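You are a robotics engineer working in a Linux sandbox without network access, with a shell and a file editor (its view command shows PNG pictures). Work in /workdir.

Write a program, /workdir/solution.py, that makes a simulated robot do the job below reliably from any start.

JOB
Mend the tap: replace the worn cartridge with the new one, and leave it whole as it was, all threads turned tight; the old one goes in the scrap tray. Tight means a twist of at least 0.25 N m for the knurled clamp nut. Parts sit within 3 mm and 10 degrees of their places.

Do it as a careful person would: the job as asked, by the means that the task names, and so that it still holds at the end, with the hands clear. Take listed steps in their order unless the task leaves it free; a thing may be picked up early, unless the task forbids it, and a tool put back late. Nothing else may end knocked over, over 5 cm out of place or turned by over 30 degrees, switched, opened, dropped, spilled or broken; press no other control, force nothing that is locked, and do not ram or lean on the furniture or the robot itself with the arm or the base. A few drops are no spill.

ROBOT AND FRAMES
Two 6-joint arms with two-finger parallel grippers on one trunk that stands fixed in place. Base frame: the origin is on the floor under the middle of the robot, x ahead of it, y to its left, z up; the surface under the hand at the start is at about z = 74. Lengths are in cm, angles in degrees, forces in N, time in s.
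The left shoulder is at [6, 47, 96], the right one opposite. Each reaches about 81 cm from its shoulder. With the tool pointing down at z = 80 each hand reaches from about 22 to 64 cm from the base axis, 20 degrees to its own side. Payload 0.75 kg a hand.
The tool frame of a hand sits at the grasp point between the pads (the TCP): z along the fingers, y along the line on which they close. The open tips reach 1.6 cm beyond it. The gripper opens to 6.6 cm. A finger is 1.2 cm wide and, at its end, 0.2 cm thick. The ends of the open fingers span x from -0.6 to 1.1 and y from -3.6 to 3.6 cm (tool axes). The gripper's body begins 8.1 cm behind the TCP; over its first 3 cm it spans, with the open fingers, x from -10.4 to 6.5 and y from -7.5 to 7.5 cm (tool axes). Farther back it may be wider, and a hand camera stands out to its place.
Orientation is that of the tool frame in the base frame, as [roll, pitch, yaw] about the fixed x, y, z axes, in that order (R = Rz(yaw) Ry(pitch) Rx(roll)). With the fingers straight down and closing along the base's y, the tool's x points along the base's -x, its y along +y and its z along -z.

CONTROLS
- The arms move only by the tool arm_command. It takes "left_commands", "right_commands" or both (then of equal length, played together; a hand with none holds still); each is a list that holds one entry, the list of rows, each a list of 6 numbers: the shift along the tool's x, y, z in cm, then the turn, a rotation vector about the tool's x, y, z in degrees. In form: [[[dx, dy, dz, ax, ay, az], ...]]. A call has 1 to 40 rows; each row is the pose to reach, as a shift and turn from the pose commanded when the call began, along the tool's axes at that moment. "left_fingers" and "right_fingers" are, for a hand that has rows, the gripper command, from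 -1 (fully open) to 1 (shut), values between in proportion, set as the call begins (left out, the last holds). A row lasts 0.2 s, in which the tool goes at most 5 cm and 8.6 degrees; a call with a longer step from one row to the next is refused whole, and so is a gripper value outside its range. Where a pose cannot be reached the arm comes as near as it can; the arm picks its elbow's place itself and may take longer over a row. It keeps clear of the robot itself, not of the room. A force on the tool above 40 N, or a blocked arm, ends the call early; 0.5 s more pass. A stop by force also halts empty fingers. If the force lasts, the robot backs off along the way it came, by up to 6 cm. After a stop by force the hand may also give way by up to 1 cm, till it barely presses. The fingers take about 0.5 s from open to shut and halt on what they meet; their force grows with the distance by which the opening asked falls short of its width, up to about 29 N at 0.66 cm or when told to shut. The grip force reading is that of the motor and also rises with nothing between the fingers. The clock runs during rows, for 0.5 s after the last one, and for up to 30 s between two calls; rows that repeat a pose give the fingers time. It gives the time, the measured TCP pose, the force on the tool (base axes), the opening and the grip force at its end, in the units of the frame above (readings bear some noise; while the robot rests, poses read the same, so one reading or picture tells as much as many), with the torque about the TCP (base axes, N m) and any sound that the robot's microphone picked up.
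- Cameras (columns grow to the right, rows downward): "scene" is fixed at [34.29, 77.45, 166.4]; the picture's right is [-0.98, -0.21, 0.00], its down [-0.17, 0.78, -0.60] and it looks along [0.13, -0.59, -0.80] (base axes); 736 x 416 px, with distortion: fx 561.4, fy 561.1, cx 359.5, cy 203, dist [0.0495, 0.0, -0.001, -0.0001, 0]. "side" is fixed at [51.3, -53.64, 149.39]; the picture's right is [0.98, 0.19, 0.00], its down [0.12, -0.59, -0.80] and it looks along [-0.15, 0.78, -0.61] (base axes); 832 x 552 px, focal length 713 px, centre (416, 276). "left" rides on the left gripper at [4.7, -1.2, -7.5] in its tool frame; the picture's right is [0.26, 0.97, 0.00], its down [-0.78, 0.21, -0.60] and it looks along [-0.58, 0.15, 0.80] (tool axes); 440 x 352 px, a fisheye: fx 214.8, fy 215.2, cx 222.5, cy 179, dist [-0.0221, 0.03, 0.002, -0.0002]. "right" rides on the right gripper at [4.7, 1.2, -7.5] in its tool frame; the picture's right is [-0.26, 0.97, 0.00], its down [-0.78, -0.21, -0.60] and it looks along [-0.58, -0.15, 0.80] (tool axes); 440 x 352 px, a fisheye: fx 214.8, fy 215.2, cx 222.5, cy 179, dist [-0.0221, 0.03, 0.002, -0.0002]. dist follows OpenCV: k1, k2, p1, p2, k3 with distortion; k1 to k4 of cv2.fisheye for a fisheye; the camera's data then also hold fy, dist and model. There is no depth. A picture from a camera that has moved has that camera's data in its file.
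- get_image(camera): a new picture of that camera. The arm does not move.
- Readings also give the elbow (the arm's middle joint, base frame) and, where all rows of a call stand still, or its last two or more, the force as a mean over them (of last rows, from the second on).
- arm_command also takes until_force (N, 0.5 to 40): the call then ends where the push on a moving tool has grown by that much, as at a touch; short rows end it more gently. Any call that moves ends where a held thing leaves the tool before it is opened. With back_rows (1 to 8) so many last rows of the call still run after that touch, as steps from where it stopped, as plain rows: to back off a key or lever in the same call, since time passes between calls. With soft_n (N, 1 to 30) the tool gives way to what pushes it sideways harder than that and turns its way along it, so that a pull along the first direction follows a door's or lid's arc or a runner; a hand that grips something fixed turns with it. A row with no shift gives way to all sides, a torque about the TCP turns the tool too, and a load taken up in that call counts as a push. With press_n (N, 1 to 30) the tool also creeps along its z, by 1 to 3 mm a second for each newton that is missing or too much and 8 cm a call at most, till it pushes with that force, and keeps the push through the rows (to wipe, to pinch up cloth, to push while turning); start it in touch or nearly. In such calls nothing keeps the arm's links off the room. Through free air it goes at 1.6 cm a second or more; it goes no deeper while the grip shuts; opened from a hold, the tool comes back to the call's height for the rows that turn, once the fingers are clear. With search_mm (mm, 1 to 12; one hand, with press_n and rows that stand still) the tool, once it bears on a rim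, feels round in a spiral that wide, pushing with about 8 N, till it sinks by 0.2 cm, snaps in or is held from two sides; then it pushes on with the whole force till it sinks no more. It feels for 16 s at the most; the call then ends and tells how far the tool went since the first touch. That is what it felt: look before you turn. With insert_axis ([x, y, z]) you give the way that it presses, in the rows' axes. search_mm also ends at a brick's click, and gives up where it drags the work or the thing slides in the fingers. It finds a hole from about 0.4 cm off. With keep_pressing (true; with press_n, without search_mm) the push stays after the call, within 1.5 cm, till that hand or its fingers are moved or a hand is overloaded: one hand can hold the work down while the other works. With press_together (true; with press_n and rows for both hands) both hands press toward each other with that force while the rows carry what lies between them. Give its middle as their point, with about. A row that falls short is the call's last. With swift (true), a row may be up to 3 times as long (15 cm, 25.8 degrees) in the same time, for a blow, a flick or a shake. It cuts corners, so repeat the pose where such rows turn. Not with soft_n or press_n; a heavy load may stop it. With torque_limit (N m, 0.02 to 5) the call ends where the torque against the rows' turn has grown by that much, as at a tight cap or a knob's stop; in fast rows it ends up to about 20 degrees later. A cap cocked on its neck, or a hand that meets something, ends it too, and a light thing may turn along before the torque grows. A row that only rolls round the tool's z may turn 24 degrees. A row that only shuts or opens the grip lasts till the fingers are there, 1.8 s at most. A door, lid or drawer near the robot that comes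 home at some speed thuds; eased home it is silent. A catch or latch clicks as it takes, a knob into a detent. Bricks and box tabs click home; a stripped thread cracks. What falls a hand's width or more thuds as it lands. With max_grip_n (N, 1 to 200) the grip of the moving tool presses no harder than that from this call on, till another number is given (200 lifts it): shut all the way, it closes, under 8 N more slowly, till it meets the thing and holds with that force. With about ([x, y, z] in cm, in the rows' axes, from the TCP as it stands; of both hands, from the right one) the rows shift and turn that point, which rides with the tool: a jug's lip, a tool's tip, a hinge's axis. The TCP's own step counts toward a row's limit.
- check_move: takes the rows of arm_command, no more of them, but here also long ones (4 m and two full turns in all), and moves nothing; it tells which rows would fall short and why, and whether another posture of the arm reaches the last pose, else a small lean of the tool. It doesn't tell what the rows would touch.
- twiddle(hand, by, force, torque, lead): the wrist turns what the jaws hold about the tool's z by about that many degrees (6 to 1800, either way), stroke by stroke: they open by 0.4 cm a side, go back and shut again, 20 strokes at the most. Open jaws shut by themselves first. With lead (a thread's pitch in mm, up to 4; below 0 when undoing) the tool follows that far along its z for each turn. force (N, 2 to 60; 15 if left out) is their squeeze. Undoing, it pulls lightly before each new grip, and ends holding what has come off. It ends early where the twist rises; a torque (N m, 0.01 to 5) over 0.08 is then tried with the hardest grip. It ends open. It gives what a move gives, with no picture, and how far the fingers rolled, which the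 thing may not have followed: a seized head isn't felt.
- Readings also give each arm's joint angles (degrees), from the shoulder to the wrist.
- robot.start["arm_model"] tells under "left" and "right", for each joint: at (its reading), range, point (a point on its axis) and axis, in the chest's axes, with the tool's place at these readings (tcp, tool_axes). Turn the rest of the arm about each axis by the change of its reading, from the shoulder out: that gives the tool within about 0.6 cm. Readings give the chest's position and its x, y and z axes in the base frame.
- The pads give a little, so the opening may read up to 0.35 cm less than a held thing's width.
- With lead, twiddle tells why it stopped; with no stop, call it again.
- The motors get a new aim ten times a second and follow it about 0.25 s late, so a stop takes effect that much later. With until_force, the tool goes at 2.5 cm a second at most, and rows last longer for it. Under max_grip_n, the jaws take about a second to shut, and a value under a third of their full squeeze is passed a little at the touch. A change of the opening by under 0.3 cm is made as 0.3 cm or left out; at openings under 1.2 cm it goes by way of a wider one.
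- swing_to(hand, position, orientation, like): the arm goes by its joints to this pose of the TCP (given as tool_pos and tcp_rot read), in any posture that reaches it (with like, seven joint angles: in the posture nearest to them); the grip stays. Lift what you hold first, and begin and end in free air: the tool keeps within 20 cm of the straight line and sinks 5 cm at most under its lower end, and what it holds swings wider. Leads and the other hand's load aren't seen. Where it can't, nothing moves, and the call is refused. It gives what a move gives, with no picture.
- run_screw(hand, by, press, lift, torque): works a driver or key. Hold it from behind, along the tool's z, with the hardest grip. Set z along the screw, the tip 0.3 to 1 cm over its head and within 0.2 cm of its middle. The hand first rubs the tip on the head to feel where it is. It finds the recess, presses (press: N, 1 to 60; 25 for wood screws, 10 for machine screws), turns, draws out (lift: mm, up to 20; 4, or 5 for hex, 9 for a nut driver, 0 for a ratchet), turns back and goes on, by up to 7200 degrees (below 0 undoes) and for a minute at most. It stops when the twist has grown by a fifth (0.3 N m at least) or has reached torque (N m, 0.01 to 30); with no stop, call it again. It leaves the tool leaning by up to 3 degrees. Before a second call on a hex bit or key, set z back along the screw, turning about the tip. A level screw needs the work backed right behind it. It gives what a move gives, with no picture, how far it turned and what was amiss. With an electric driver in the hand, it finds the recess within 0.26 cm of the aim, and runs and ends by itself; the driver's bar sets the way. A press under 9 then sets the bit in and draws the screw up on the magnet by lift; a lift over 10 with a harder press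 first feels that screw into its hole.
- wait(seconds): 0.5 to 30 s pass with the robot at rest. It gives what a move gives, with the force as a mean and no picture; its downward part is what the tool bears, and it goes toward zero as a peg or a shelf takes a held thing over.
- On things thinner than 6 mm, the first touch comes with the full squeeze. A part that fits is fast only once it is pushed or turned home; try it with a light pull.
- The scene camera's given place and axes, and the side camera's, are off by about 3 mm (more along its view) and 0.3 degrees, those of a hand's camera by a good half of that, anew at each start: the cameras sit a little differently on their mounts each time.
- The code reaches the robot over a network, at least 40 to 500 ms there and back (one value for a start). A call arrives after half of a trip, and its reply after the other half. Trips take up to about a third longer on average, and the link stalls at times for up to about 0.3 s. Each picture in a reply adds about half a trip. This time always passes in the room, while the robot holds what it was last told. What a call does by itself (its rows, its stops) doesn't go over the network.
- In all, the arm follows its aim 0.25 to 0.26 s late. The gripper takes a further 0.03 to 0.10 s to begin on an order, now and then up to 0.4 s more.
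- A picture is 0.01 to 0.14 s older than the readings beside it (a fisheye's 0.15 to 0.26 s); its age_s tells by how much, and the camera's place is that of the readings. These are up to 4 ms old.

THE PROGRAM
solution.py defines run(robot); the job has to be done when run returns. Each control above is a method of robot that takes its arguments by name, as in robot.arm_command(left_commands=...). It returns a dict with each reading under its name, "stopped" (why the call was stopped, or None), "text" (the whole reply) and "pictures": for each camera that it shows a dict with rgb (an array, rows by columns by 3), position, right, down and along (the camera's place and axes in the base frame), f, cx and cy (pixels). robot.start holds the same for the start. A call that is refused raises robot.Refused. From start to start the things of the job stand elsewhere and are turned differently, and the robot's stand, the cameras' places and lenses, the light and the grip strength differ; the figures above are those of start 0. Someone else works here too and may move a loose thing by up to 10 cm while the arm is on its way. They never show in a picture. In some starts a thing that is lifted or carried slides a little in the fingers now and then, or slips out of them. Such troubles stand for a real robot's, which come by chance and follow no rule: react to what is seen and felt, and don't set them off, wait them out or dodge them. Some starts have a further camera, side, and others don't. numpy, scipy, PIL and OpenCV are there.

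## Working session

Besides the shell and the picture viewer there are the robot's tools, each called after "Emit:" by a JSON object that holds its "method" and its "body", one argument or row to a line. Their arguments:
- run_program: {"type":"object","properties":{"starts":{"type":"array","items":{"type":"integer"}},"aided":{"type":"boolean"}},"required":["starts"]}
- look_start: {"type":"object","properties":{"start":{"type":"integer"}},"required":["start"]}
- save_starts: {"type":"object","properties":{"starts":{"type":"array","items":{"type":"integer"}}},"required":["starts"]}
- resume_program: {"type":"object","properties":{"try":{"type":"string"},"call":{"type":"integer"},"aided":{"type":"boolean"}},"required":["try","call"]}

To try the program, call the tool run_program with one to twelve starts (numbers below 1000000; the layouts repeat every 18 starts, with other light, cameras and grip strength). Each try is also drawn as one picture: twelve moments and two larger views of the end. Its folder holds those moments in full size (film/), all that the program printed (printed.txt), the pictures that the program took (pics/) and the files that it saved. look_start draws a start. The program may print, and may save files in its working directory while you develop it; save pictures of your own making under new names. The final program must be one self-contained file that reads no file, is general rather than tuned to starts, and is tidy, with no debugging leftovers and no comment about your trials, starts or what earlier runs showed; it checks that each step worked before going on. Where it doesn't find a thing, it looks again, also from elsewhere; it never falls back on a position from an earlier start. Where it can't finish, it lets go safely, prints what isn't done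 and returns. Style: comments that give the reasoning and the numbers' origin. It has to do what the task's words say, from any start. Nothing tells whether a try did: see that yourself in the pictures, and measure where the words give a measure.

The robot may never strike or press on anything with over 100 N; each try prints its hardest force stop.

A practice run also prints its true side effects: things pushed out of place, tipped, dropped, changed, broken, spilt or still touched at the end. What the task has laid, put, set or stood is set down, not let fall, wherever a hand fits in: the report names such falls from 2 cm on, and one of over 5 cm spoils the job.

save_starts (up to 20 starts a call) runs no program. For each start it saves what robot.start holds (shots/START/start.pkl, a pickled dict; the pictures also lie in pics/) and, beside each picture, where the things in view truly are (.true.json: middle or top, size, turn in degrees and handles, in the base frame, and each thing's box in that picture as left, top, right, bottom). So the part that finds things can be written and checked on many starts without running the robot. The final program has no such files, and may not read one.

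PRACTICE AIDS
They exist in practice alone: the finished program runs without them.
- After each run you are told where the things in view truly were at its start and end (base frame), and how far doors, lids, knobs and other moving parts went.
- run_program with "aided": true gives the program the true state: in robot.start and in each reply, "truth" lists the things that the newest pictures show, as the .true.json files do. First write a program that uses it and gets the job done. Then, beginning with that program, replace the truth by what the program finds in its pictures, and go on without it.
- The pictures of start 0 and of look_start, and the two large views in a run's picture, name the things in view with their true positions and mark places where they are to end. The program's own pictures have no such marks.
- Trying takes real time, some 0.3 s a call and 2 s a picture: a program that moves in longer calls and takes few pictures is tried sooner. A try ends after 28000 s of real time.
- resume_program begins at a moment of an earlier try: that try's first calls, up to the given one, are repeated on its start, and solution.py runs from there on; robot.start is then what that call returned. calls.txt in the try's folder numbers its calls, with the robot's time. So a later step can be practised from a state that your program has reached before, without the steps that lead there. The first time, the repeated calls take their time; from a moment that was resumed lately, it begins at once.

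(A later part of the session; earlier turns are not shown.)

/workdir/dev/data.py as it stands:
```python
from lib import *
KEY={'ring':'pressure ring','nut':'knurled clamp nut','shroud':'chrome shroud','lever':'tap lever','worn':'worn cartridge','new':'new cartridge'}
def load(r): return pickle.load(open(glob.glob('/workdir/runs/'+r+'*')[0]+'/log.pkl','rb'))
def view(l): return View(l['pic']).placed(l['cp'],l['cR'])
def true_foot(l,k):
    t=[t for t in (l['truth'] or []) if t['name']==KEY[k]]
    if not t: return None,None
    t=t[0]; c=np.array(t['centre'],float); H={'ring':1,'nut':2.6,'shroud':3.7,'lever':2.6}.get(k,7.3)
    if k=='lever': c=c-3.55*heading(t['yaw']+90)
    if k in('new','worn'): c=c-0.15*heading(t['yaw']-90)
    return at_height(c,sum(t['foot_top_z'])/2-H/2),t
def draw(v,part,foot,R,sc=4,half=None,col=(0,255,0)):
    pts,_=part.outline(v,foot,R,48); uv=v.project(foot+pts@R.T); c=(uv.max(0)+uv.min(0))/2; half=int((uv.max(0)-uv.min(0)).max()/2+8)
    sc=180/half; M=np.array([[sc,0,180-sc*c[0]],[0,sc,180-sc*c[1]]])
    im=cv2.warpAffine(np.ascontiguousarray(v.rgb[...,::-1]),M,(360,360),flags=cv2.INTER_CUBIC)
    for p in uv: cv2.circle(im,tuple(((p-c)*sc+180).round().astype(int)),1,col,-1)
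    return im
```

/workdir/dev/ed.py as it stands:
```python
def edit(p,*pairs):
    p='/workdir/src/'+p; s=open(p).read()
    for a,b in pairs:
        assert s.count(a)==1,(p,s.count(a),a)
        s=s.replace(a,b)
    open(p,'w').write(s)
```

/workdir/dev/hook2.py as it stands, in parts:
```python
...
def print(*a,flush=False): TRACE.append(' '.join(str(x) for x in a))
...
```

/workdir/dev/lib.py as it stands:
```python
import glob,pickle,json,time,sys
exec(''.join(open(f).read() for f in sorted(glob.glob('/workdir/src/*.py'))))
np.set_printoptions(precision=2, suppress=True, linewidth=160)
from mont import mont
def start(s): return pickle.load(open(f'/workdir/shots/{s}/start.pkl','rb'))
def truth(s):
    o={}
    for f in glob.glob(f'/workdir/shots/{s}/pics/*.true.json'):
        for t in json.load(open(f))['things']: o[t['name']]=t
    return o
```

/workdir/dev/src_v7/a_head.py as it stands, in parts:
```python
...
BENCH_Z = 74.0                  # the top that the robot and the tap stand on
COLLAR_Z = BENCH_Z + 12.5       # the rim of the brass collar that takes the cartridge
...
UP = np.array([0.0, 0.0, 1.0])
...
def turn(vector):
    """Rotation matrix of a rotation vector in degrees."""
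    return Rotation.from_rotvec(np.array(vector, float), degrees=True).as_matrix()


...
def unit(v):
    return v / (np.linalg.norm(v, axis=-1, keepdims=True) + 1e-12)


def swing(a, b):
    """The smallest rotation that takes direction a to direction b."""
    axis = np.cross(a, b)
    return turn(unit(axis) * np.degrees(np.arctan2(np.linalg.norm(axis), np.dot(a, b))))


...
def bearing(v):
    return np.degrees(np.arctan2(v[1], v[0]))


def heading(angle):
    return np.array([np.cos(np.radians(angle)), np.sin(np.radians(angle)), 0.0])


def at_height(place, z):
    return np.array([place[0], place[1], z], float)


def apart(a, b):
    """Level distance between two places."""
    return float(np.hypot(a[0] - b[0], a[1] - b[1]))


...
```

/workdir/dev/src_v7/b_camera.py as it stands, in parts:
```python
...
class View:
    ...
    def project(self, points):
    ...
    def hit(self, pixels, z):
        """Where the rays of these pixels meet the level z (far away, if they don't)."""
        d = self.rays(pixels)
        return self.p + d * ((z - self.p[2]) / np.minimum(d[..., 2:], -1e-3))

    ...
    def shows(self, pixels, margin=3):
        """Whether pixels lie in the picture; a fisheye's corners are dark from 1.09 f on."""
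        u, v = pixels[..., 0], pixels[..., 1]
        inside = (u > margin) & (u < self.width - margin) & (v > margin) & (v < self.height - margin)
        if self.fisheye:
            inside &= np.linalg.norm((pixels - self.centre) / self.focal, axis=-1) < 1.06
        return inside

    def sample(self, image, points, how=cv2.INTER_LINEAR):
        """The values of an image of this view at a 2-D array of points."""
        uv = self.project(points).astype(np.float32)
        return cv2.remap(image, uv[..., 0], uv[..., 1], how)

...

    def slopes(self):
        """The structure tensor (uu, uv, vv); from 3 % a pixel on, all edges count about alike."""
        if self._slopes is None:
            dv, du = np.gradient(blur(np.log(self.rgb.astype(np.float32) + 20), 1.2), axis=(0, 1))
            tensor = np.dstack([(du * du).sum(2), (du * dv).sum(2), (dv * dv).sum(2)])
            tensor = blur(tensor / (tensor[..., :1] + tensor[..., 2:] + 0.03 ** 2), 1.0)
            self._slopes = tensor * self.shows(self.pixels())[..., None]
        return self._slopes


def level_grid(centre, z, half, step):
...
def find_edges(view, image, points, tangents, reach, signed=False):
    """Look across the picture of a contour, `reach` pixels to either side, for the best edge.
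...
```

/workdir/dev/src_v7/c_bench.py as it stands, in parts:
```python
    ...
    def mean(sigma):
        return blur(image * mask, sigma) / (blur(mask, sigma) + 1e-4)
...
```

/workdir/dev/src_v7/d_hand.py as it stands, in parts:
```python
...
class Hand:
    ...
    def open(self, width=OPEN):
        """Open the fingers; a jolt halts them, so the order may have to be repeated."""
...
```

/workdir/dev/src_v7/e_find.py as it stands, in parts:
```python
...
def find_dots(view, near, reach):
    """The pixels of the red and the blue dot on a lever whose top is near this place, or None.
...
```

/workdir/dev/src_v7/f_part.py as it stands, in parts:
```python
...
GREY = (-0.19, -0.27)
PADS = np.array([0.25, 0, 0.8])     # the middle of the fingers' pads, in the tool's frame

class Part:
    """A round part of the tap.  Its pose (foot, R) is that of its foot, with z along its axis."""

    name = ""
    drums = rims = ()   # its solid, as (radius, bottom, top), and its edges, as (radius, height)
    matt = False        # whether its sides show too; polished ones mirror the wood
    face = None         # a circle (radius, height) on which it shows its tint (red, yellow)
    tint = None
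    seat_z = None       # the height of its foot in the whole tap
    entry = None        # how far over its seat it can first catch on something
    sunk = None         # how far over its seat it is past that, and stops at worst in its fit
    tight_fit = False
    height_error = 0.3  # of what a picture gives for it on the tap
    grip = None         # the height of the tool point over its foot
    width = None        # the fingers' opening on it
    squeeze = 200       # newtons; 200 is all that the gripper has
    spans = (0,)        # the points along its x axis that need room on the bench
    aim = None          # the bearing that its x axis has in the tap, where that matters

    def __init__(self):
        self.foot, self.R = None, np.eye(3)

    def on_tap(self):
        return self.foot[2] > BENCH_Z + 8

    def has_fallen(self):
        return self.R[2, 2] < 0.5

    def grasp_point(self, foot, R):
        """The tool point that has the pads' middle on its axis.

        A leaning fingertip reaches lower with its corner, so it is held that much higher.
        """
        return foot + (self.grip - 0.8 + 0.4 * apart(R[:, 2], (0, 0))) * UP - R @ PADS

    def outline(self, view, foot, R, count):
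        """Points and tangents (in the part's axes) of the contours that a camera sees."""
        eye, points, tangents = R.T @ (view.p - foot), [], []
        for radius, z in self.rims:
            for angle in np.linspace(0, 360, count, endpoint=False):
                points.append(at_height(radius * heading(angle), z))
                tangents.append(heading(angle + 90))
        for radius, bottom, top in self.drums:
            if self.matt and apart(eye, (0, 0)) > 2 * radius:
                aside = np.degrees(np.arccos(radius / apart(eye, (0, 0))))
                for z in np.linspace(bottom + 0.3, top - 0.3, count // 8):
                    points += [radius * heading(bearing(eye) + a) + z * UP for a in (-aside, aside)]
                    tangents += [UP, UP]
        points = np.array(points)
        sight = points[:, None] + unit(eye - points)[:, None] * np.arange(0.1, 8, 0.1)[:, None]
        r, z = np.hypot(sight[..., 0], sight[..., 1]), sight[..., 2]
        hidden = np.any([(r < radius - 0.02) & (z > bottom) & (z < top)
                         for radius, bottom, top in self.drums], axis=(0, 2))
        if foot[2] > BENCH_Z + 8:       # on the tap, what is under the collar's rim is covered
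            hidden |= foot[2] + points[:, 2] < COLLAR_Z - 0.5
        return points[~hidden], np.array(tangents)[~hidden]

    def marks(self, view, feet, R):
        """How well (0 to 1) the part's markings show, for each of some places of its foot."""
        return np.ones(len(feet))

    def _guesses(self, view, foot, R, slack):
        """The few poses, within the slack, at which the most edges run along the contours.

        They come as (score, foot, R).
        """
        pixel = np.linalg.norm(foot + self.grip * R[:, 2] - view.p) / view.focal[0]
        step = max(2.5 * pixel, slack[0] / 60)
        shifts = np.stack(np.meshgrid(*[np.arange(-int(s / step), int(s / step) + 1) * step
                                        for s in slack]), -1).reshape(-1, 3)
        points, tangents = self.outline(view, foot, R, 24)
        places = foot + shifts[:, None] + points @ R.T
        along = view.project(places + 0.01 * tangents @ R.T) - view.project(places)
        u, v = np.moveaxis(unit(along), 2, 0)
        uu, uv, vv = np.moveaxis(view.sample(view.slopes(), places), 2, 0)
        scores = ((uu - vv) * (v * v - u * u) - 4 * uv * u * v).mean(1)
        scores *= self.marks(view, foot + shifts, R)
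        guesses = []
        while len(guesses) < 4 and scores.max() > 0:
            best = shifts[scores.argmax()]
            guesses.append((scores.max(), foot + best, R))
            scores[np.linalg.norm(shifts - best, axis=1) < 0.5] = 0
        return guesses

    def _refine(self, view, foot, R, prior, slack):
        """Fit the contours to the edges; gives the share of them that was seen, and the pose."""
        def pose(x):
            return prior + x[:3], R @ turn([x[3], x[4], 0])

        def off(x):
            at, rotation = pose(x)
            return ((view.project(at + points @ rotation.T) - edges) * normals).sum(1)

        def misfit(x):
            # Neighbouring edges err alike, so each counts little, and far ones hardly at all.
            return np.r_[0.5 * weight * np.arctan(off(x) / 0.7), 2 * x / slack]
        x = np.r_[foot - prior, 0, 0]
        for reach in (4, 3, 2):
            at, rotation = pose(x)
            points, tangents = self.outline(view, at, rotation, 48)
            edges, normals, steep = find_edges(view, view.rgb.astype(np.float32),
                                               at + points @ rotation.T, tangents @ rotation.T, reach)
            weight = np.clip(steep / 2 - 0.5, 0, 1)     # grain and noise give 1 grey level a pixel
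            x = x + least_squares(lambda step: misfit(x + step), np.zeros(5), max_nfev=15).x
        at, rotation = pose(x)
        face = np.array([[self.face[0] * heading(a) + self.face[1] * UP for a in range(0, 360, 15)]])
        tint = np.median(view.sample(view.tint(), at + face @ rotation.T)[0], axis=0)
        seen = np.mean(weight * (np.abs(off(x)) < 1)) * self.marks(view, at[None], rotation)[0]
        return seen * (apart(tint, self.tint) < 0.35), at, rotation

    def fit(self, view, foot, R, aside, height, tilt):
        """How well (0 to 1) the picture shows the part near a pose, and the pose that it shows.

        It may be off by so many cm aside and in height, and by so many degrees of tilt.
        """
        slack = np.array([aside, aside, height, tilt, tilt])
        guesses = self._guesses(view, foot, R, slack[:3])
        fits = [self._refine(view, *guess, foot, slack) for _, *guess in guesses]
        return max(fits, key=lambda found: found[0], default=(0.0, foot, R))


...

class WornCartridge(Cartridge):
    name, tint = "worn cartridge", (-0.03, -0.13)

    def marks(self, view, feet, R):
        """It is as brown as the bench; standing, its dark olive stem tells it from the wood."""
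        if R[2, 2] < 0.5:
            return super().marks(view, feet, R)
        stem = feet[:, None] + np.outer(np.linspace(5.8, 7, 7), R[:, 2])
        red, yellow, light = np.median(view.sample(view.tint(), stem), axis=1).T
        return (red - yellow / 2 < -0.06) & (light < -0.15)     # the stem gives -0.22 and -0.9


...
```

View /workdir/v/a.png

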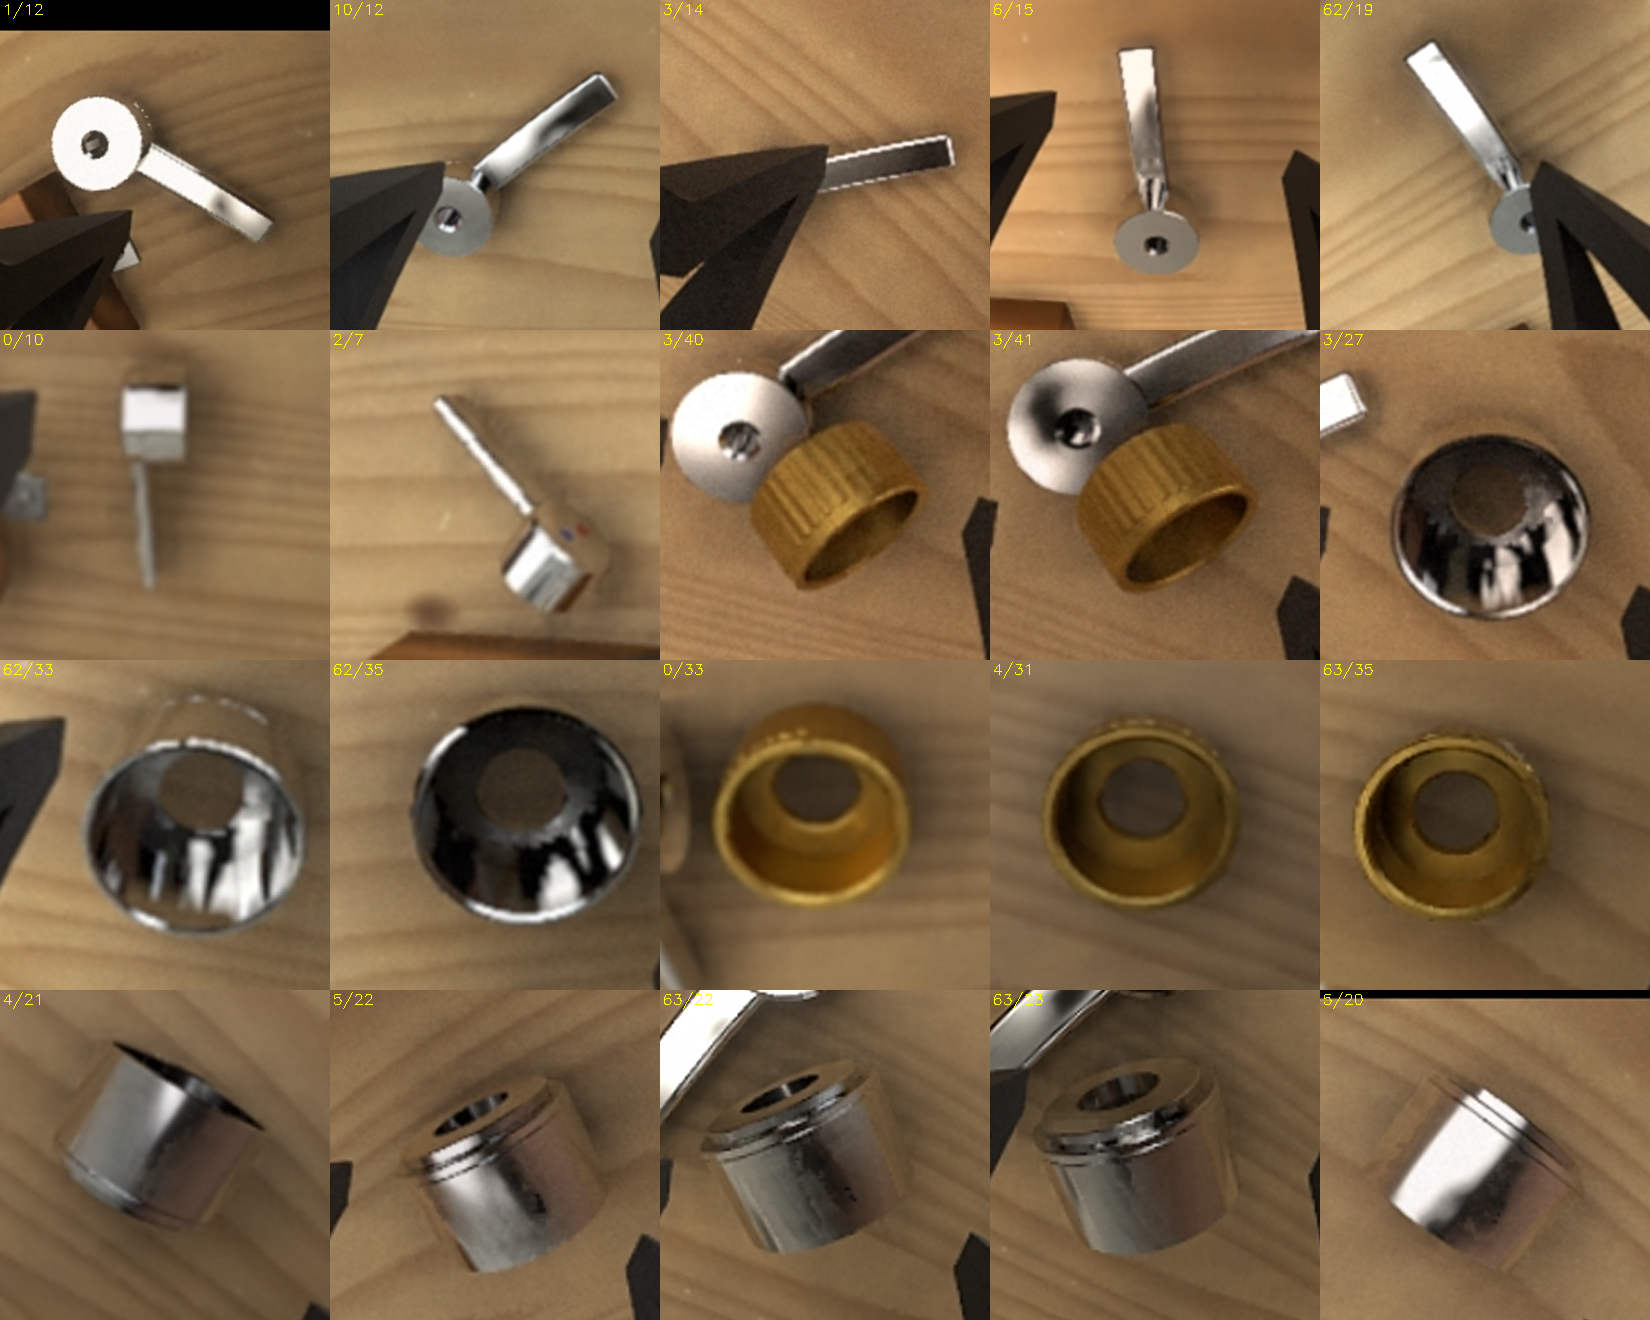

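```bash
cd /workdir/dev && cat > t54.py <<'EOF'
# radial edge profiles of inverted parts, to get the radii and depths
from data import *
D=pickle.load(open('drops.pkl','rb'))
class Cup(Part):
    face,tint=(1.8,0),GREY; grip=1
def best_circle(v,foot,rs,zs):
    out=np.zeros((len(zs),len(rs)))
    a=np.array([heading(x) for x in range(0,360,5)]); t=np.cross(UP,a)
    for i,z in enumerate(zs):
        P=foot+z*UP+rs[:,None,None]*a[None]
        al=v.project(P+0.01*t)-v.project(P); u,w=np.moveaxis(unit(al),2,0)
        g=cv2.GaussianBlur(np.log(v.rgb.astype(np.float32)+20),(0,0),0.6); dv,du=np.gradient(g,axis=(0,1))
        n=v.sample(du,P)*w[...,None]-v.sample(dv,P)*u[...,None]
        out[i]=np.minimum(np.linalg.norm(n,axis=2),0.25).mean(1)
    return out
for k,H,R0 in (('shroud',3.7,2.75),('nut',2.6,2.45),('lever',2.57,2.1)):
    acc=0; n=0; rs=np.arange(0.3,3.0,0.05); zs=np.arange(-0.2,H+0.5,0.1)
    for l in D:
        if l['k']!=k or l['t']['tilt']<170: continue
        v=view(l); c=np.array(l['t']['centre'],float)
        if np.linalg.norm(c-v.p)>20: continue
        if k=='lever':
            cs=[c+s*3.55*heading(l['t']['yaw']+90) for s in (1,-1)]
        else: cs=[c]
        p=Cup(); p.drums=[(R0,0,H)]; p.rims=[(R0,H)]; p.face=(1.8,H); p.tint=GREY if k!='nut' else (0.1,0.7)
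        q,f,Q=max((p.fit(v,at_height(c,74),np.eye(3),1.5,0.02,0.1) for c in cs),key=lambda x:x[0])
        face=np.array([[1.8*heading(a)+H*UP for a in range(0,360,15)]]); tint=np.median(v.sample(v.tint(),f+face)[0],axis=0)
        print(k,l['id'],'%.2f'%q,f,f-c,l['t']['yaw'],tint)
        if q>0.7: acc=acc+best_circle(v,f,rs,zs); n+=1
    acc/=n
    from scipy.ndimage import maximum_filter
    pk=np.argwhere((acc==maximum_filter(acc,(7,3)))&(acc>0.06))
    print(k,[(round(rs[j],2),round(zs[i],2),round(acc[i,j],3)) for i,j in pk])
EOF
python3 t54.py | sed 's/np.float64//g'
```

```text
shroud 3/26 0.88 [29.46 54.59 74.  ] [ 0.36  0.39 -1.9 ] -152.0 [-0.17 -0.3  -0.78]
shroud 3/27 0.62 [29.46 54.61 74.  ] [ 0.36  0.41 -1.9 ] -152.0 [-0.11 -0.27 -1.06]
shroud 3/28 0.65 [29.45 54.61 74.  ] [ 0.35  0.41 -1.9 ] -152.0 [-0.14 -0.28 -0.94]
shroud 3/29 0.77 [29.47 54.62 74.  ] [ 0.37  0.42 -1.9 ] -152.0 [-0.11 -0.26 -0.78]
shroud 62/33 0.67 [58.   41.62 74.  ] [-0.6   0.92 -1.9 ] 20.0 [-0.06 -0.17 -0.7 ]
shroud 62/34 0.67 [58.04 41.45 74.  ] [-0.56  0.75 -1.9 ] 20.0 [-0.07 -0.2  -0.87]
shroud 62/35 0.75 [57.95 41.46 74.  ] [-0.65  0.76 -1.9 ] 20.0 [-0.13 -0.21 -1.49]
shroud 62/36 0.85 [57.94 41.4  74.  ] [-0.66  0.7  -1.9 ] 20.0 [-0.12 -0.27 -1.35]
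shroud [((2.35), (-0.1), (0.165)), ((1.25), (0.8), (0.187)), ((2.4), (1.0), (0.179)), ((1.35), (1.7), (0.128)), ((0.6), (2.9), (0.087)), ((1.6), (3.1), (0.134)), ((1.0), (3.3), (0.103)), ((2.7), (3.3), (0.223)), ((1.4), (3.5), (0.122)), ((2.5), (3.7), (0.215)), ((1.75), (4.0), (0.133)), ((0.5), (4.1), (0.09)), ((2.25), (4.1), (0.164))]
nut 0/32 0.88 [44.19 44.91 74.  ] [-0.61 -0.29 -1.3 ] -80.0 [ 0.11  0.62 -0.42]
nut 0/33 0.43 [43.68 44.94 74.  ] [-1.12 -0.26 -1.3 ] -80.0 [ 0.2   0.94 -0.48]
nut 0/34 0.77 [44.08 44.88 74.  ] [-0.72 -0.32 -1.3 ] -80.0 [ 0.15  0.77 -0.54]
nut 0/35 0.90 [44.02 44.92 74.  ] [-0.78 -0.28 -1.3 ] -80.0 [ 0.15  0.79 -0.61]
nut 4/29 0.94 [44.97 45.7  74.  ] [-0.33 -0.5  -1.3 ] 104.0 [ 0.07  0.5  -0.18]
nut 4/30 0.62 [44.5  45.67 74.  ] [-0.8  -0.53 -1.3 ] 104.0 [ 0.16  0.8  -0.66]
nut 4/31 0.59 [44.92 45.31 74.  ] [-0.38 -0.89 -1.3 ] 104.0 [ 0.12  0.67 -0.57]
nut 4/32 0.64 [44.54 45.78 74.  ] [-0.76 -0.42 -1.3 ] 104.0 [ 0.1   0.69 -0.57]
nut 5/36 0.75 [37.18 38.08 74.  ] [ 0.28 -0.02 -1.3 ] -95.0 [ 0.18  0.92 -0.54]
nut 5/37 0.67 [36.87 38.1  74.  ] [-0.03  0.   -1.3 ] -95.0 [ 0.22  0.99 -0.63]
nut 5/38 0.79 [37.27 38.02 74.  ] [ 0.37 -0.08 -1.3 ] -95.0 [ 0.16  0.83 -0.41]
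nut 5/39 0.67 [36.93 38.18 74.  ] [ 0.03  0.08 -1.3 ] -95.0 [ 0.1   0.65 -0.57]
nut 63/35 0.96 [32.21 54.49 74.  ] [ 0.11 -0.81 -1.3 ] 98.0 [ 0.16  0.78 -0.63]
nut 63/36 0.60 [31.87 54.54 74.  ] [-0.23 -0.76 -1.3 ] 98.0 [ 0.14  0.8  -0.59]
nut 63/37 0.87 [32.23 54.51 74.  ] [ 0.13 -0.79 -1.3 ] 98.0 [ 0.18  0.92 -0.46]
nut 63/38 0.60 [32.45 54.16 74.  ] [ 0.35 -1.14 -1.3 ] 98.0 [ 0.11  0.66 -0.58]
nut [((1.85), (-0.2), (0.096)), ((2.7), (-0.2), (0.099)), ((1.2), (0.6), (0.215)), ((2.1), (0.6), (0.141)), ((1.5), (1.8), (0.098)), ((2.5), (1.8), (0.159)), ((2.35), (2.0), (0.174)), ((1.3), (2.2), (0.1)), ((2.2), (2.3), (0.196)), ((2.1), (2.5), (0.203)), ((2.45), (2.6), (0.172))]
lever 1/11 0.48 [48.86 31.16 74.  ] [-2.24 -2.14 -1.3 ] 128.0 [-0.25 -0.39  0.91]
lever 1/12 0.51 [48.84 31.15 74.  ] [-2.26 -2.15 -1.3 ] 128.0 [-0.23 -0.39  0.91]
lever 1/13 0.52 [48.86 31.18 74.  ] [-2.24 -2.12 -1.3 ] 128.0 [-0.24 -0.4   0.85]
lever 10/11 0.67 [33.26 37.23 74.  ] [ 2.06 -2.07 -1.3 ] -140.0 [-0.18 -0.29 -0.15]
lever 10/12 0.58 [33.26 37.18 74.  ] [ 2.06 -2.12 -1.3 ] -140.0 [-0.18 -0.29 -0.12]
lever 10/13 0.90 [33.24 37.14 74.  ] [ 2.04 -2.16 -1.3 ] -140.0 [-0.19 -0.28  0.02]
lever 10/14 0.57 [33.23 37.19 74.  ] [ 2.03 -2.11 -1.3 ] -140.0 [-0.17 -0.29 -0.46]
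lever 3/14 0.49 [30.79 48.73 74.  ] [-2.11  3.23 -1.3 ] -126.0 [-0.02 -0.01 -0.11]
lever 3/15 0.53 [36.03 43.95 74.  ] [ 3.13 -1.55 -1.3 ] -126.0 [-0.16 -0.28 -1.07]
lever 3/16 0.92 [36.05 43.98 74.  ] [ 3.15 -1.52 -1.3 ] -126.0 [-0.2  -0.29  0.16]
lever 3/17 0.57 [36.03 43.94 74.  ] [ 3.13 -1.56 -1.3 ] -126.0 [-0.19 -0.28 -0.03]
lever 5/11 0.60 [47.66 27.53 74.  ] [-3.34 -0.17 -1.3 ] 91.0 [-0.21 -0.33  0.84]
lever 6/14 0.79 [36.26 39.03 74.  ] [ 3.66 -0.07 -1.3 ] -87.0 [-0.18 -0.28 -0.15]
lever 6/15 0.77 [36.24 39.03 74.  ] [ 3.64 -0.07 -1.3 ] -87.0 [-0.19 -0.28 -0.05]
lever 6/16 0.77 [36.26 39.04 74.  ] [ 3.66 -0.06 -1.3 ] -87.0 [-0.19 -0.28 -0.1 ]
lever 6/17 1.00 [36.23 39.03 74.  ] [ 3.63 -0.07 -1.3 ] -87.0 [-0.18 -0.27 -0.23]
lever 62/18 0.72 [33.36 27.85 74.  ] [ 3.26  0.65 -1.3 ] -91.0 [-0.18 -0.28 -0.43]
lever 62/19 0.50 [33.35 27.8  74.  ] [ 3.25  0.6  -1.3 ] -91.0 [-0.15 -0.23 -0.62]
lever 62/20 0.69 [33.18 27.78 74.  ] [ 3.08  0.58 -1.3 ] -91.0 [-0.15 -0.26 -0.61]
lever 62/21 0.67 [33.17 27.79 74.  ] [ 3.07  0.59 -1.3 ] -91.0 [-0.15 -0.25 -0.68]
lever [((0.3), (-0.2), (0.081)), ((0.4), (-0.2), (0.081)), ((1.8), (-0.2), (0.06)), ((2.0), (-0.2), (0.063)), ((0.85), (0.0), (0.069)), ((1.55), (0.1), (0.069)), ((2.1), (0.4), (0.061)), ((1.9), (0.7), (0.066)), ((1.05), (0.8), (0.085)), ((0.7), (1.2), (0.068)), ((1.3), (1.2), (0.092)), ((0.55), (2.5), (0.204)), ((2.05), (2.5), (0.124))]
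```

```bash
cd /workdir/dev && cat > p1.py <<'EOF'
from ed import edit
import re
s=open('/workdir/src/f_part.py').read()
a=s.index('class Part:'); b=s.index('class WornCartridge')
new='''class Part:
    """A round part of the tap.  Its pose (foot, R) is that of its foot, with z along its axis.

    Upside-down it stands and is handled alike; the pose is then that of the end it stands on.
    """

    name = ""
    drums = rims = ()   # its solid, as (radius, bottom, top), and its edges, as (radius, height)
    under_rims = ()     # the edges that it shows from below, if it can stand upside-down
    hollow = (0, 0)     # the radius and height of the room inside it, which is open below
    matt = False        # whether its sides show too; polished ones mirror the wood
    face = None         # a circle (radius, height) on which it shows its tint (red, yellow)
    tint = None
    seat_z = None       # the height of its foot in the whole tap
    entry = None        # how far over its seat it can first catch on something
    sunk = None         # how far over its seat it is past that, and stops at worst in its fit
    tight_fit = False
    height_error = 0.3  # of what a picture gives for it on the tap
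    grip = None         # the height of the tool point over its foot
    waist = None        # where along its axis the pads take it when it lies, if it can be stood up
    width = None        # the fingers' opening on it
    squeeze = 200       # newtons; 200 is all that the gripper has
    spans = (0,)        # the points along its x axis that need room on the bench
    aim = None          # the bearing that its x axis has in the tap, where that matters

    def __init__(self):
        self.foot, self.R, self.inverted = None, np.eye(3), False
        self.height = self.drums[-1][2]
        self.lying_z = BENCH_Z + self.drums[0][0]       # the height of its axis when it lies

    def on_tap(self):
        return self.foot[2] > BENCH_Z + 8

    def lies(self):
        return self.R[2, 2] < 0.5

    def middle(self):
        return self.foot + 0.42 * self.height * self.R[:, 2]

    def other_end(self, foot, R):
        """The pose that has its origin on the other end face, and the same x axis."""
        return foot + self.height * R[:, 2], R @ turn([180, 0, 0])

    def grasp_point(self, foot, R, axis=UP):
        """The tool point that has the pads' middle on its axis.

        A leaning fingertip reaches lower with its corner, so it is held that much higher.
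        """
        return foot + (self.grip - 0.8 + 0.4 * np.linalg.norm(np.cross(R[:, 2], axis))) * axis - R @ PADS

    def grasp_across(self, fingers, side):
        """The tool's pose on it as it lies; side 1 has the camera at its foot, -1 at its top."""
        closing = unit(np.cross(side * self.R[:, 2], fingers))
        R = np.c_[np.cross(closing, fingers), closing, fingers]
        return at_height(self.foot + self.waist * self.R[:, 2], self.lying_z + 0.2) - R @ PADS, R

    # -- its looks; from here to `fit`, poses are those of its true foot -----------------------

    def outline(self, view, foot, R, count):
        """Points and tangents (in the part's axes) of the contours that a camera sees."""
        eye, points, tangents, lying = R.T @ (view.p - foot), [], [], abs(R[2, 2]) < 0.5
        for radius, z in [*self.rims] * int(R[2, 2] > -0.5) + [*self.under_rims] * int(R[2, 2] < 0.5):
            for angle in np.linspace(0, 360, count * (1 + 2 * lying), endpoint=False):
                points.append(at_height(radius * heading(angle), z))
                tangents.append(heading(angle + 90))
        for radius, bottom, top in self.drums:
            if self.matt and apart(eye, (0, 0)) > 2 * radius:
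                aside = np.degrees(np.arccos(radius / apart(eye, (0, 0))))
                for z in np.linspace(bottom + 0.3, top - 0.3, count * (1 + 2 * lying) // 8):
                    points += [radius * heading(bearing(eye) + a) + z * UP for a in (-aside, aside)]
                    tangents += [UP, UP]
        points, tangents = np.array(points), np.array(tangents)
        sight = points[:, None] + unit(eye - points)[:, None] * np.arange(0.1, 8, 0.1)[:, None]
        r, z = np.hypot(sight[..., 0], sight[..., 1]), sight[..., 2]
        solid = np.any([(r < radius - 0.02) & (z > bottom) & (z < top)
                        for radius, bottom, top in self.drums], axis=0)
        hidden = (solid & ((r > self.hollow[0] + 0.02) | (z > self.hollow[1]))).any(1)
        if foot[2] > BENCH_Z + 8:       # on the tap, what is under the collar's rim is covered
            hidden |= foot[2] + points @ R[2] < COLLAR_Z - 0.5
        kept = np.flatnonzero(~hidden)
        if lying:                       # seen edge-on, the rims would outweigh the sides: thin them
            cell = 12 / count * view.focal[0] / np.linalg.norm(foot - view.p)
            kept = kept[np.unique(view.project(foot + points[kept] @ R.T) // cell, axis=0,
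                                  return_index=True)[1]]
        return points[kept], tangents[kept]

    def marks(self, view, feet, R):
        """How well (0 to 1) the part's markings show, for each of some places of its foot."""
        return np.ones(len(feet))

    def has_tint(self, view, foot, R):
        face = np.array([[self.face[0] * heading(a) + self.face[1] * UP for a in range(0, 360, 15)]])
        return apart(np.median(view.sample(view.tint(), foot + face @ R.T)[0], axis=0), self.tint) < 0.35

    def _guesses(self, view, foot, R, slack):
        """The few poses, within the slack, at which the most edges run along the contours.

        They come as (score, foot, R).
        """
        pixel = np.linalg.norm(foot + self.grip * R[:, 2] - view.p) / view.focal[0]
        step = max(2.5 * pixel, slack[0] / 60)
        shifts = np.stack(np.meshgrid(*[np.arange(-int(s / step), int(s / step) + 1) * step
                                        for s in slack]), -1).reshape(-1, 3)
        points, tangents = self.outline(view, foot, R, 24)
        scores = view.edges_along(foot + shifts[:, None] + points @ R.T, tangents @ R.T)
        scores *= self.marks(view, foot + shifts, R)
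        guesses = []
        while len(guesses) < 4 and scores.max() > 0:
            best = shifts[scores.argmax()]
            guesses.append((scores.max(), foot + best, R))
            scores[np.linalg.norm(shifts - best, axis=1) < 0.5] = 0
        return guesses

    def _refine(self, view, foot, R, prior, slack):
        """Fit the contours to the edges; gives the share of them that was seen, and the pose."""
        def pose(x):
            return prior + x[:3], R @ turn([x[3], x[4], 0])

        def off(x):
            at, rotation = pose(x)
            return ((view.project(at + points @ rotation.T) - edges) * normals).sum(1)

        def misfit(x):
            # Neighbouring edges err alike, so each counts little, and far ones hardly at all.
            return np.r_[0.5 * weight * np.arctan(off(x) / 0.7), 2 * x / slack]
        x = np.r_[foot - prior, 0, 0]
        for reach in (4, 3, 2):
            at, rotation = pose(x)
            points, tangents = self.outline(view, at, rotation, 48)
            edges, normals, steep = find_edges(view, view.rgb.astype(np.float32),
                                               at + points @ rotation.T, tangents @ rotation.T, reach)
            weight = np.clip(steep / 2 - 0.5, 0, 1)     # grain and noise give 1 grey level a pixel
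            x = x + least_squares(lambda step: misfit(x + step), np.zeros(5), max_nfev=15).x
        at, rotation = pose(x)
        seen = np.mean(weight * (np.abs(off(x)) < 1)) * self.marks(view, at[None], rotation)[0]
        return seen * self.has_tint(view, at, rotation), at, rotation

    def fit(self, view, foot, R, aside, height, tilt, inverted=None):
        """How well (0 to 1) the picture shows the part near a pose, and the pose that it shows.

        It may be off by so many cm aside and in height, and by so many degrees of tilt.
        """
        inverted = self.inverted if inverted is None else inverted
        swap = self.other_end if inverted else lambda *pose: pose
        slack, start = np.array([aside, aside, height, tilt, tilt]), swap(foot, R)
        guesses = self._guesses(view, *start, slack[:3])
        seen, *pose = max((self._refine(view, *guess, start[0], slack) for _, *guess in guesses),
                          key=lambda found: found[0], default=(0.0, *start))
        return seen, *swap(*pose)

    def fit_lying(self, view, near, reach):
        """As fit, for the part on its side within `reach` of a place, any way round."""
        def best(count, poses, slack):
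            guesses = [guess for middle, axis in poses for guess in self._guesses(
                view, at_height(middle - half * axis, self.lying_z), swing(UP, axis), (slack, slack, 0))]
            return sorted(guesses, key=lambda guess: -guess[0])[:count]
        half = 0.42 * self.height
        rough = best(6, [(near, heading(a)) for a in range(0, 360, 15)], reach)
        fine = best(3, [(foot + half * R[:, 2], turn(a * UP) @ R[:, 2])
                        for _, foot, R in rough for a in range(-12, 13, 3)], 0.7)
        fits = [self._refine(view, foot, R, foot, np.array([1, 1, 0.15, 8, 8])) for _, foot, R in fine]
        return max(fits, key=lambda found: found[0], default=(0.0, self.foot, self.R))


class Lever(Part):
    """Its x axis runs along the blade; the blue dot is on its +y side."""

    name = "lever"
    drums, rims = [(2.1, 0, 2.3), (1.9, 2.3, 2.57)], [(2.1, 2.3), (1.9, 2.57)]
    under_rims = [(2.08, 0), (0.55, 0)]
    face, tint = (1.4, 2.57), GREY
    seat_z, entry, sunk, tight_fit = BENCH_Z + 14.9, 1.7, 1.1, True
    width = 4.06
    spans = (0, 7)

    @property
    def grip(self):
        """Upside-down its blade is under 1 cm from the bench, and the fingertips stay above it."""
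        return 2.9 if self.inverted else 2.1

    def _guesses(self, view, foot, R, slack):
        if R[2, 2] < 0.5:
            return super()._guesses(view, foot, R, slack)
        dots = find_dots(view, foot + self.height * UP, slack[0])
        if dots is None:
            return []
        heights = foot[2] + self.height + np.arange(-int(slack[2] / 0.4), int(slack[2] / 0.4) + 1) * 0.4
        return [(1, (red + blue) / 2 - self.height * UP, turn(UP * (bearing(blue - red) - 90)))
                for red, blue in (view.hit(dots, z) for z in heights)]

    def _refine(self, view, foot, R, prior, slack):
        """Upside-down it shows no dots; the blade's sides, 1.5 cm apart, then give its direction."""
        seen, foot, R = super()._refine(view, foot, R, prior, slack)
        if R[2, 2] < 0.5 and slack[0] > 1:
            sides = np.array([(x, y, 1.8) for x in np.arange(3.5, 9, 0.25) for y in (-0.75, 0.75)])
            turns = np.array([R @ turn(a * UP) for a in range(0, 360, 2)])
            scores = view.edges_along(foot + sides @ turns.transpose(0, 2, 1), turns[:, None, :, 0])
            seen, R = seen * min(1, scores.max() / 0.4), turns[scores.argmax()]
            self.blade = scores.max()
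        return seen, foot, R


class Shroud(Part):
    name = "shroud"
    drums, rims = [(2.75, 0, 3.3), (2.35, 3.3, 3.7)], [(2.75, 3.3), (2.35, 3.7), (1.2, 3.7)]
    under_rims, hollow = [(2.73, 0), (2.52, 0), (1.2, 3.3)], (2.52, 3.3)
    face, tint = (1.8, 3.7), GREY
    seat_z, entry, sunk, tight_fit = BENCH_Z + 11.1, 2.9, 1.5, True
    grip, waist, width = 2.5, 1.9, 5.39


class Nut(Part):
    name = "clamp nut"
    drums, rims = [(2.45, 0, 2.47)], [(2.45, 2.47), (1.19, 2.47)]
    under_rims, hollow = [(2.45, 0), (2.1, 0), (1.19, 2.0)], (2.1, 2.0)
    face, tint = (1.8, 2.47), (0.07, 0.64)      # its inside is a deeper yellow than its top
    seat_z, entry, sunk = BENCH_Z + 11.5, 2.0, 0.85
    grip, waist, width = 2.2, 1.5, 4.86
    PITCH, THREAD = 0.15, 0.6       # cm a turn, and cm from tight to free


class Ring(Part):
    name = "pressure ring"
    drums, rims = [(1.9, 0, 0.85)], [(1.9, 0), (1.9, 0.85), (1.16, 0.85)]
    face, tint = (1.5, 0.85), GREY
    seat_z, entry, sunk = BENCH_Z + 12.6, 2.5, 0.35
    grip, width, squeeze = 1.85, 3.68, 15

    def grasp_point(self, foot, R, axis=UP):
        """On the tap the fingertips have to stay over the collar, which is wider than the ring."""
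        return super().grasp_point(foot, R, axis) + 0.25 * UP * (foot[2] > BENCH_Z + 8)


class Cartridge(Part):
    """Body, neck and stem; it is held by the neck.  Its x axis points to the lug."""

    drums, matt = [(1.75, 0, 3.25), (1.06, 3.25, 5.3), (0.43, 5.3, 7.15)], True
    rims = [(1.75, 0.1), (1.75, 3.25), (1.06, 5.3), (0.43, 5.35), (0.43, 7.15)]
    face = (0.75, 5.3)
    seat_z, entry, sunk, tight_fit = BENCH_Z + 9.3, 3.2, 2.6, True
    grip, waist, width = 5.55, 4.55, 2.06
    height_error = 0.8              # seated, it shows little more than its thin stem

    def marks(self, view, feet, R):
        """Lying, it shows a white band 0.9 cm from its foot, over a fifth lighter than its body."""
        if R[2, 2] > 0.5:
            return super().marks(view, feet, R)
        arc = [1.75 * turn(a * R[:, 2]) @ UP for a in range(-45, 46, 15)]
        below, band, above = [view.sample(view.tint(), feet[:, None] + z * R[:, 2] + arc)[..., 2]
                              for z in (0.4, 0.9, 1.5)]
        return np.clip((band - np.maximum(below, above)).mean(1) / 0.2, 0, 1)


'''
open('/workdir/src/f_part.py','w').write(s[:a]+new+s[b:])
edit('b_camera.py',('''    def slopes(self):
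        """The structure tensor (uu, uv, vv); from 3 % a pixel on, all edges count about alike."""
        if self._slopes is None:
''','''    def edges_along(self, points, tangents):
        """How well (-1 to 1) the picture's edges run along contours, given as rows of points."""
        if self._slopes is None:
            # The structure tensor; from 3 % a pixel on, all edges count about alike.
'''),('''        return self._slopes

''','''        u, v = np.moveaxis(unit(self.project(points + 0.01 * tangents) - self.project(points)), 2, 0)
        uu, uv, vv = np.moveaxis(self.sample(self._slopes, points), 2, 0)
        return ((uu - vv) * (v * v - u * u) - 4 * uv * u * v).mean(1)

'''))
EOF
python3 p1.py && cat > t55.py <<'EOF'
from data import *
from multiprocessing import Pool
D=pickle.load(open('drops.pkl','rb'))
P={'lever':Lever,'shroud':Shroud,'nut':Nut}
def one(i):
    l=D[i]; k=l['k']
    if k not in P: return None
    p=P[k](); v=view(l); c=np.array(l['t']['centre'],float); p.foot=c; d=np.linalg.norm(c-v.p); tilt=l['t']['tilt']
    reach=5 if k=='lever' else 2.5
    a=p.fit(v,at_height(c,74),np.eye(3),reach,.15,1.5,False); b=p.fit(v,at_height(c,74),np.eye(3),reach,.15,1.5,True)
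    y=p.fit_lying(v,c,reach) if p.waist else (0,c,np.eye(3))
    return (k,tilt,l['id'],d,a,b,y,c,l['t']['yaw'],getattr(p,'blade',0))
if __name__=='__main__':
    R=[r for r in Pool(8).map(one,range(len(D))) if r]
    for k,tilt,i,d,a,b,y,c,yaw,bl in sorted(R,key=lambda r:(r[0],r[1],r[3]>22)):
        best=max((a,b,y),key=lambda x:x[0])
        print(k,tilt,i.ljust(6),'d%.0f'%d,'up %.2f inv %.2f ly %.2f'%(a[0],b[0],y[0]),(best[1]-c)[:2].round(1),'x %.0f z %.0f'%(bearing(best[2][:,0]),bearing(best[2][:,2])),'T',yaw)
EOF
nproc; OMP_NUM_THREADS=1 python3 t55.py > t55.txt; awk '{k=$1" "$2" "(substr($4,2)+0>22?"far":"near"); n[k]++; s[k]=s[k]" "$6"/"$8"/"$10} END{for(k in n) print k,n[k]":",s[k]}' t55.txt | sed 's/0\././g' | sort
```

```text
2
lever 0 far 14:  .54/.65/.00 .71/.70/.00 .62/.67/.00 .70/.70/.00 .27/.50/.00 .73/.56/.00 .72/.58/.00 .69/.59/.00 .70/.60/.00 .70/.54/.00 .71/.67/.00 .75/.60/.00 .75/.61/.00 .72/.59/.00
lever 180 far 24:  .00/.94/.00 .00/.94/.00 .00/.93/.00 .00/.81/.00 .00/.80/.00 .00/.94/.00 .00/.85/.00 .00/.91/.00 .00/.94/.00 .00/.94/.00 .00/.97/.00 .27/.98/.00 .00/.94/.00 .00/.97/.00 .00/.96/.00 .00/.90/.00 .00/.92/.00 .00/.97/.00 .00/.82/.00 .00/.88/.00 .17/.93/.00 .00/.99/.00 .00/.82/.00 .00/1.00/.00
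lever 180 near 20:  .11/.71/.00 .18/.59/.00 .11/.67/.00 .00/.58/.00 .00/.58/.00 .00/.79/.00 .00/.42/.00 .00/.38/.00 .00/.54/.00 .31/.76/.00 .00/.58/.00 .00/.65/.00 .00/.68/.00 .00/.86/.00 .00/.82/.00 .00/.74/.00 .00/.36/.00 .00/.53/.00 .00/.53/.00 .00/.51/.00
lever 90 far 2:  .00/.47/.00 .48/.59/.00
nut 0 far 6:  1.00/.54/.00 .99/.48/.44 1.00/.53/.56 1.00/.60/.54 .99/.58/.40 1.00/.57/.50
nut 134 far 4:  .62/.54/.00 .52/.54/.65 .57/.51/.00 .62/.56/.00
nut 134 near 4:  .55/.55/.72 .53/.51/.55 .49/.51/.00 .44/.38/.00
nut 180 far 16:  .57/.77/.60 .86/.97/.58 .93/.93/.41 .78/.98/.54 .77/.74/.00 .83/.89/.54 .75/.76/.54 .84/.97/.55 .84/.80/.00 .91/.93/.00 .83/.79/.00 .89/.78/.00 .71/.73/.60 .76/.85/.58 .84/.77/.65 .85/.76/.67
nut 180 near 16:  .60/.76/.47 .46/.84/.46 .46/.74/.56 .59/.76/.45 .69/.59/.49 .45/.68/.00 .51/.61/.00 .51/.57/.52 .48/.76/.47 .52/.84/.45 .51/.72/.00 .54/.67/.48 .51/.59/.56 .51/.66/.48 .55/.67/.56 .53/.73/.52
shroud 0 far 9:  .81/.49/.48 .79/.49/.52 .88/.00/.54 .91/.50/.53 .77/.48/.50 .81/.50/.52 .77/.47/.50 .78/.50/.58 .84/.51/.64
shroud 180 far 8:  .62/.71/.64 .55/.78/.67 .60/.62/.50 .59/.66/.54 .65/.84/.53 .60/.72/.53 .53/.71/.60 .60/.67/.52
shroud 180 near 8:  .57/.80/.60 .57/.65/.55 .56/.79/.57 .54/.72/.55 .49/.67/.49 .48/.65/.59 .56/.80/.46 .60/.83/.48
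shroud 90 far 16:  .61/.67/.84 .52/.50/.75 .48/.52/.47 .44/.44/.67 .60/.65/.73 .42/.40/.45 .45/.38/.41 .41/.39/.47 .49/.48/.63 .45/.55/.65 .55/.48/.83 .52/.48/.82 .55/.53/.60 .52/.55/.60 .52/.46/.63 .46/.46/.53
shroud 90 near 12:  .33/.33/.70 .30/.33/.82 .33/.40/.78 .37/.45/.67 .46/.41/.87 .37/.34/.87 .40/.41/.90 .40/.40/.83 .47/.41/.83 .40/.43/.89 .44/.37/.81 .43/.41/.84
```

```bash
cd /workdir/dev && cat > t56.py <<'EOF'
from data import *
D=pickle.load(open('drops.pkl','rb'))
ims=[]
for k,cls in (('nut',Nut),('shroud',Shroud),('lever',Lever)):
    p=cls(); L=[l for l in D if l['k']==k and l['t']['tilt']>170]; obs=[]; row=[]
    for l in L:
        v=view(l); c=np.array(l['t']['centre'],float)
        q,f,Q=p.fit(v,at_height(c,74),np.eye(3),5 if k=='lever' else 2.5,.15,1.5,True); f,Q=p.other_end(f,Q)
        obs.append((v,f,Q,np.linalg.norm(c-v.p)))
    near=[o for o in obs if o[3]<22]
    for v,f,Q,d in near[::max(1,len(near)//5)][:5]: row.append(cv2.resize(draw(v,p,f,Q),(330,330)))
    ims.append(np.hstack(row))
    def score(): return np.mean([Part._refine(p,v,f,Q,f,np.array([1,1,.15,1.5,1.5]))[0] for v,f,Q,d in near[::2]+obs[::6]])
    best=score(); print(k,best)
    for step in (0.08,0.04):
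      for i in range(len(p.under_rims)):
        for j in range(2):
            if j==1 and p.under_rims[i][1]==0: continue
            for sgn in (1,-1):
                while True:
                    old=list(p.under_rims); r=list(old[i]); r[j]+=sgn*step*(2.5 if j else 1); p.under_rims=old[:i]+[tuple(r)]+old[i+1:]
                    if k!='lever': p.hollow=(p.under_rims[1][0],p.under_rims[2][1])
                    s=score()
                    if s>best+0.002: best=s
                    else: p.under_rims=old; break
      print(k,best,np.round(p.under_rims,2).tolist())
cv2.imwrite('../v/a.png',np.vstack(ims))
EOF
python3 t56.py
```

```text
nut 0.7009428526673999
nut 0.8011913682733264 [[2.45, 0.0], [2.18, 0.0], [1.27, 2.2]]
nut 0.8115450356687818 [[2.49, 0.0], [2.18, 0.0], [1.27, 2.2]]
shroud 0.7443787796156747
shroud 0.7852795890399388 [[2.73, 0.0], [2.52, 0.0], [1.2, 2.7]]
shroud 0.7852795890399388 [[2.73, 0.0], [2.52, 0.0], [1.2, 2.7]]
lever 0.6943367156717513
lever 0.7408062352074517 [[2.0, 0.0], [0.63, 0.0]]
lever 0.7607651733689837 [[2.08, 0.0], [0.63, 0.0]]
```

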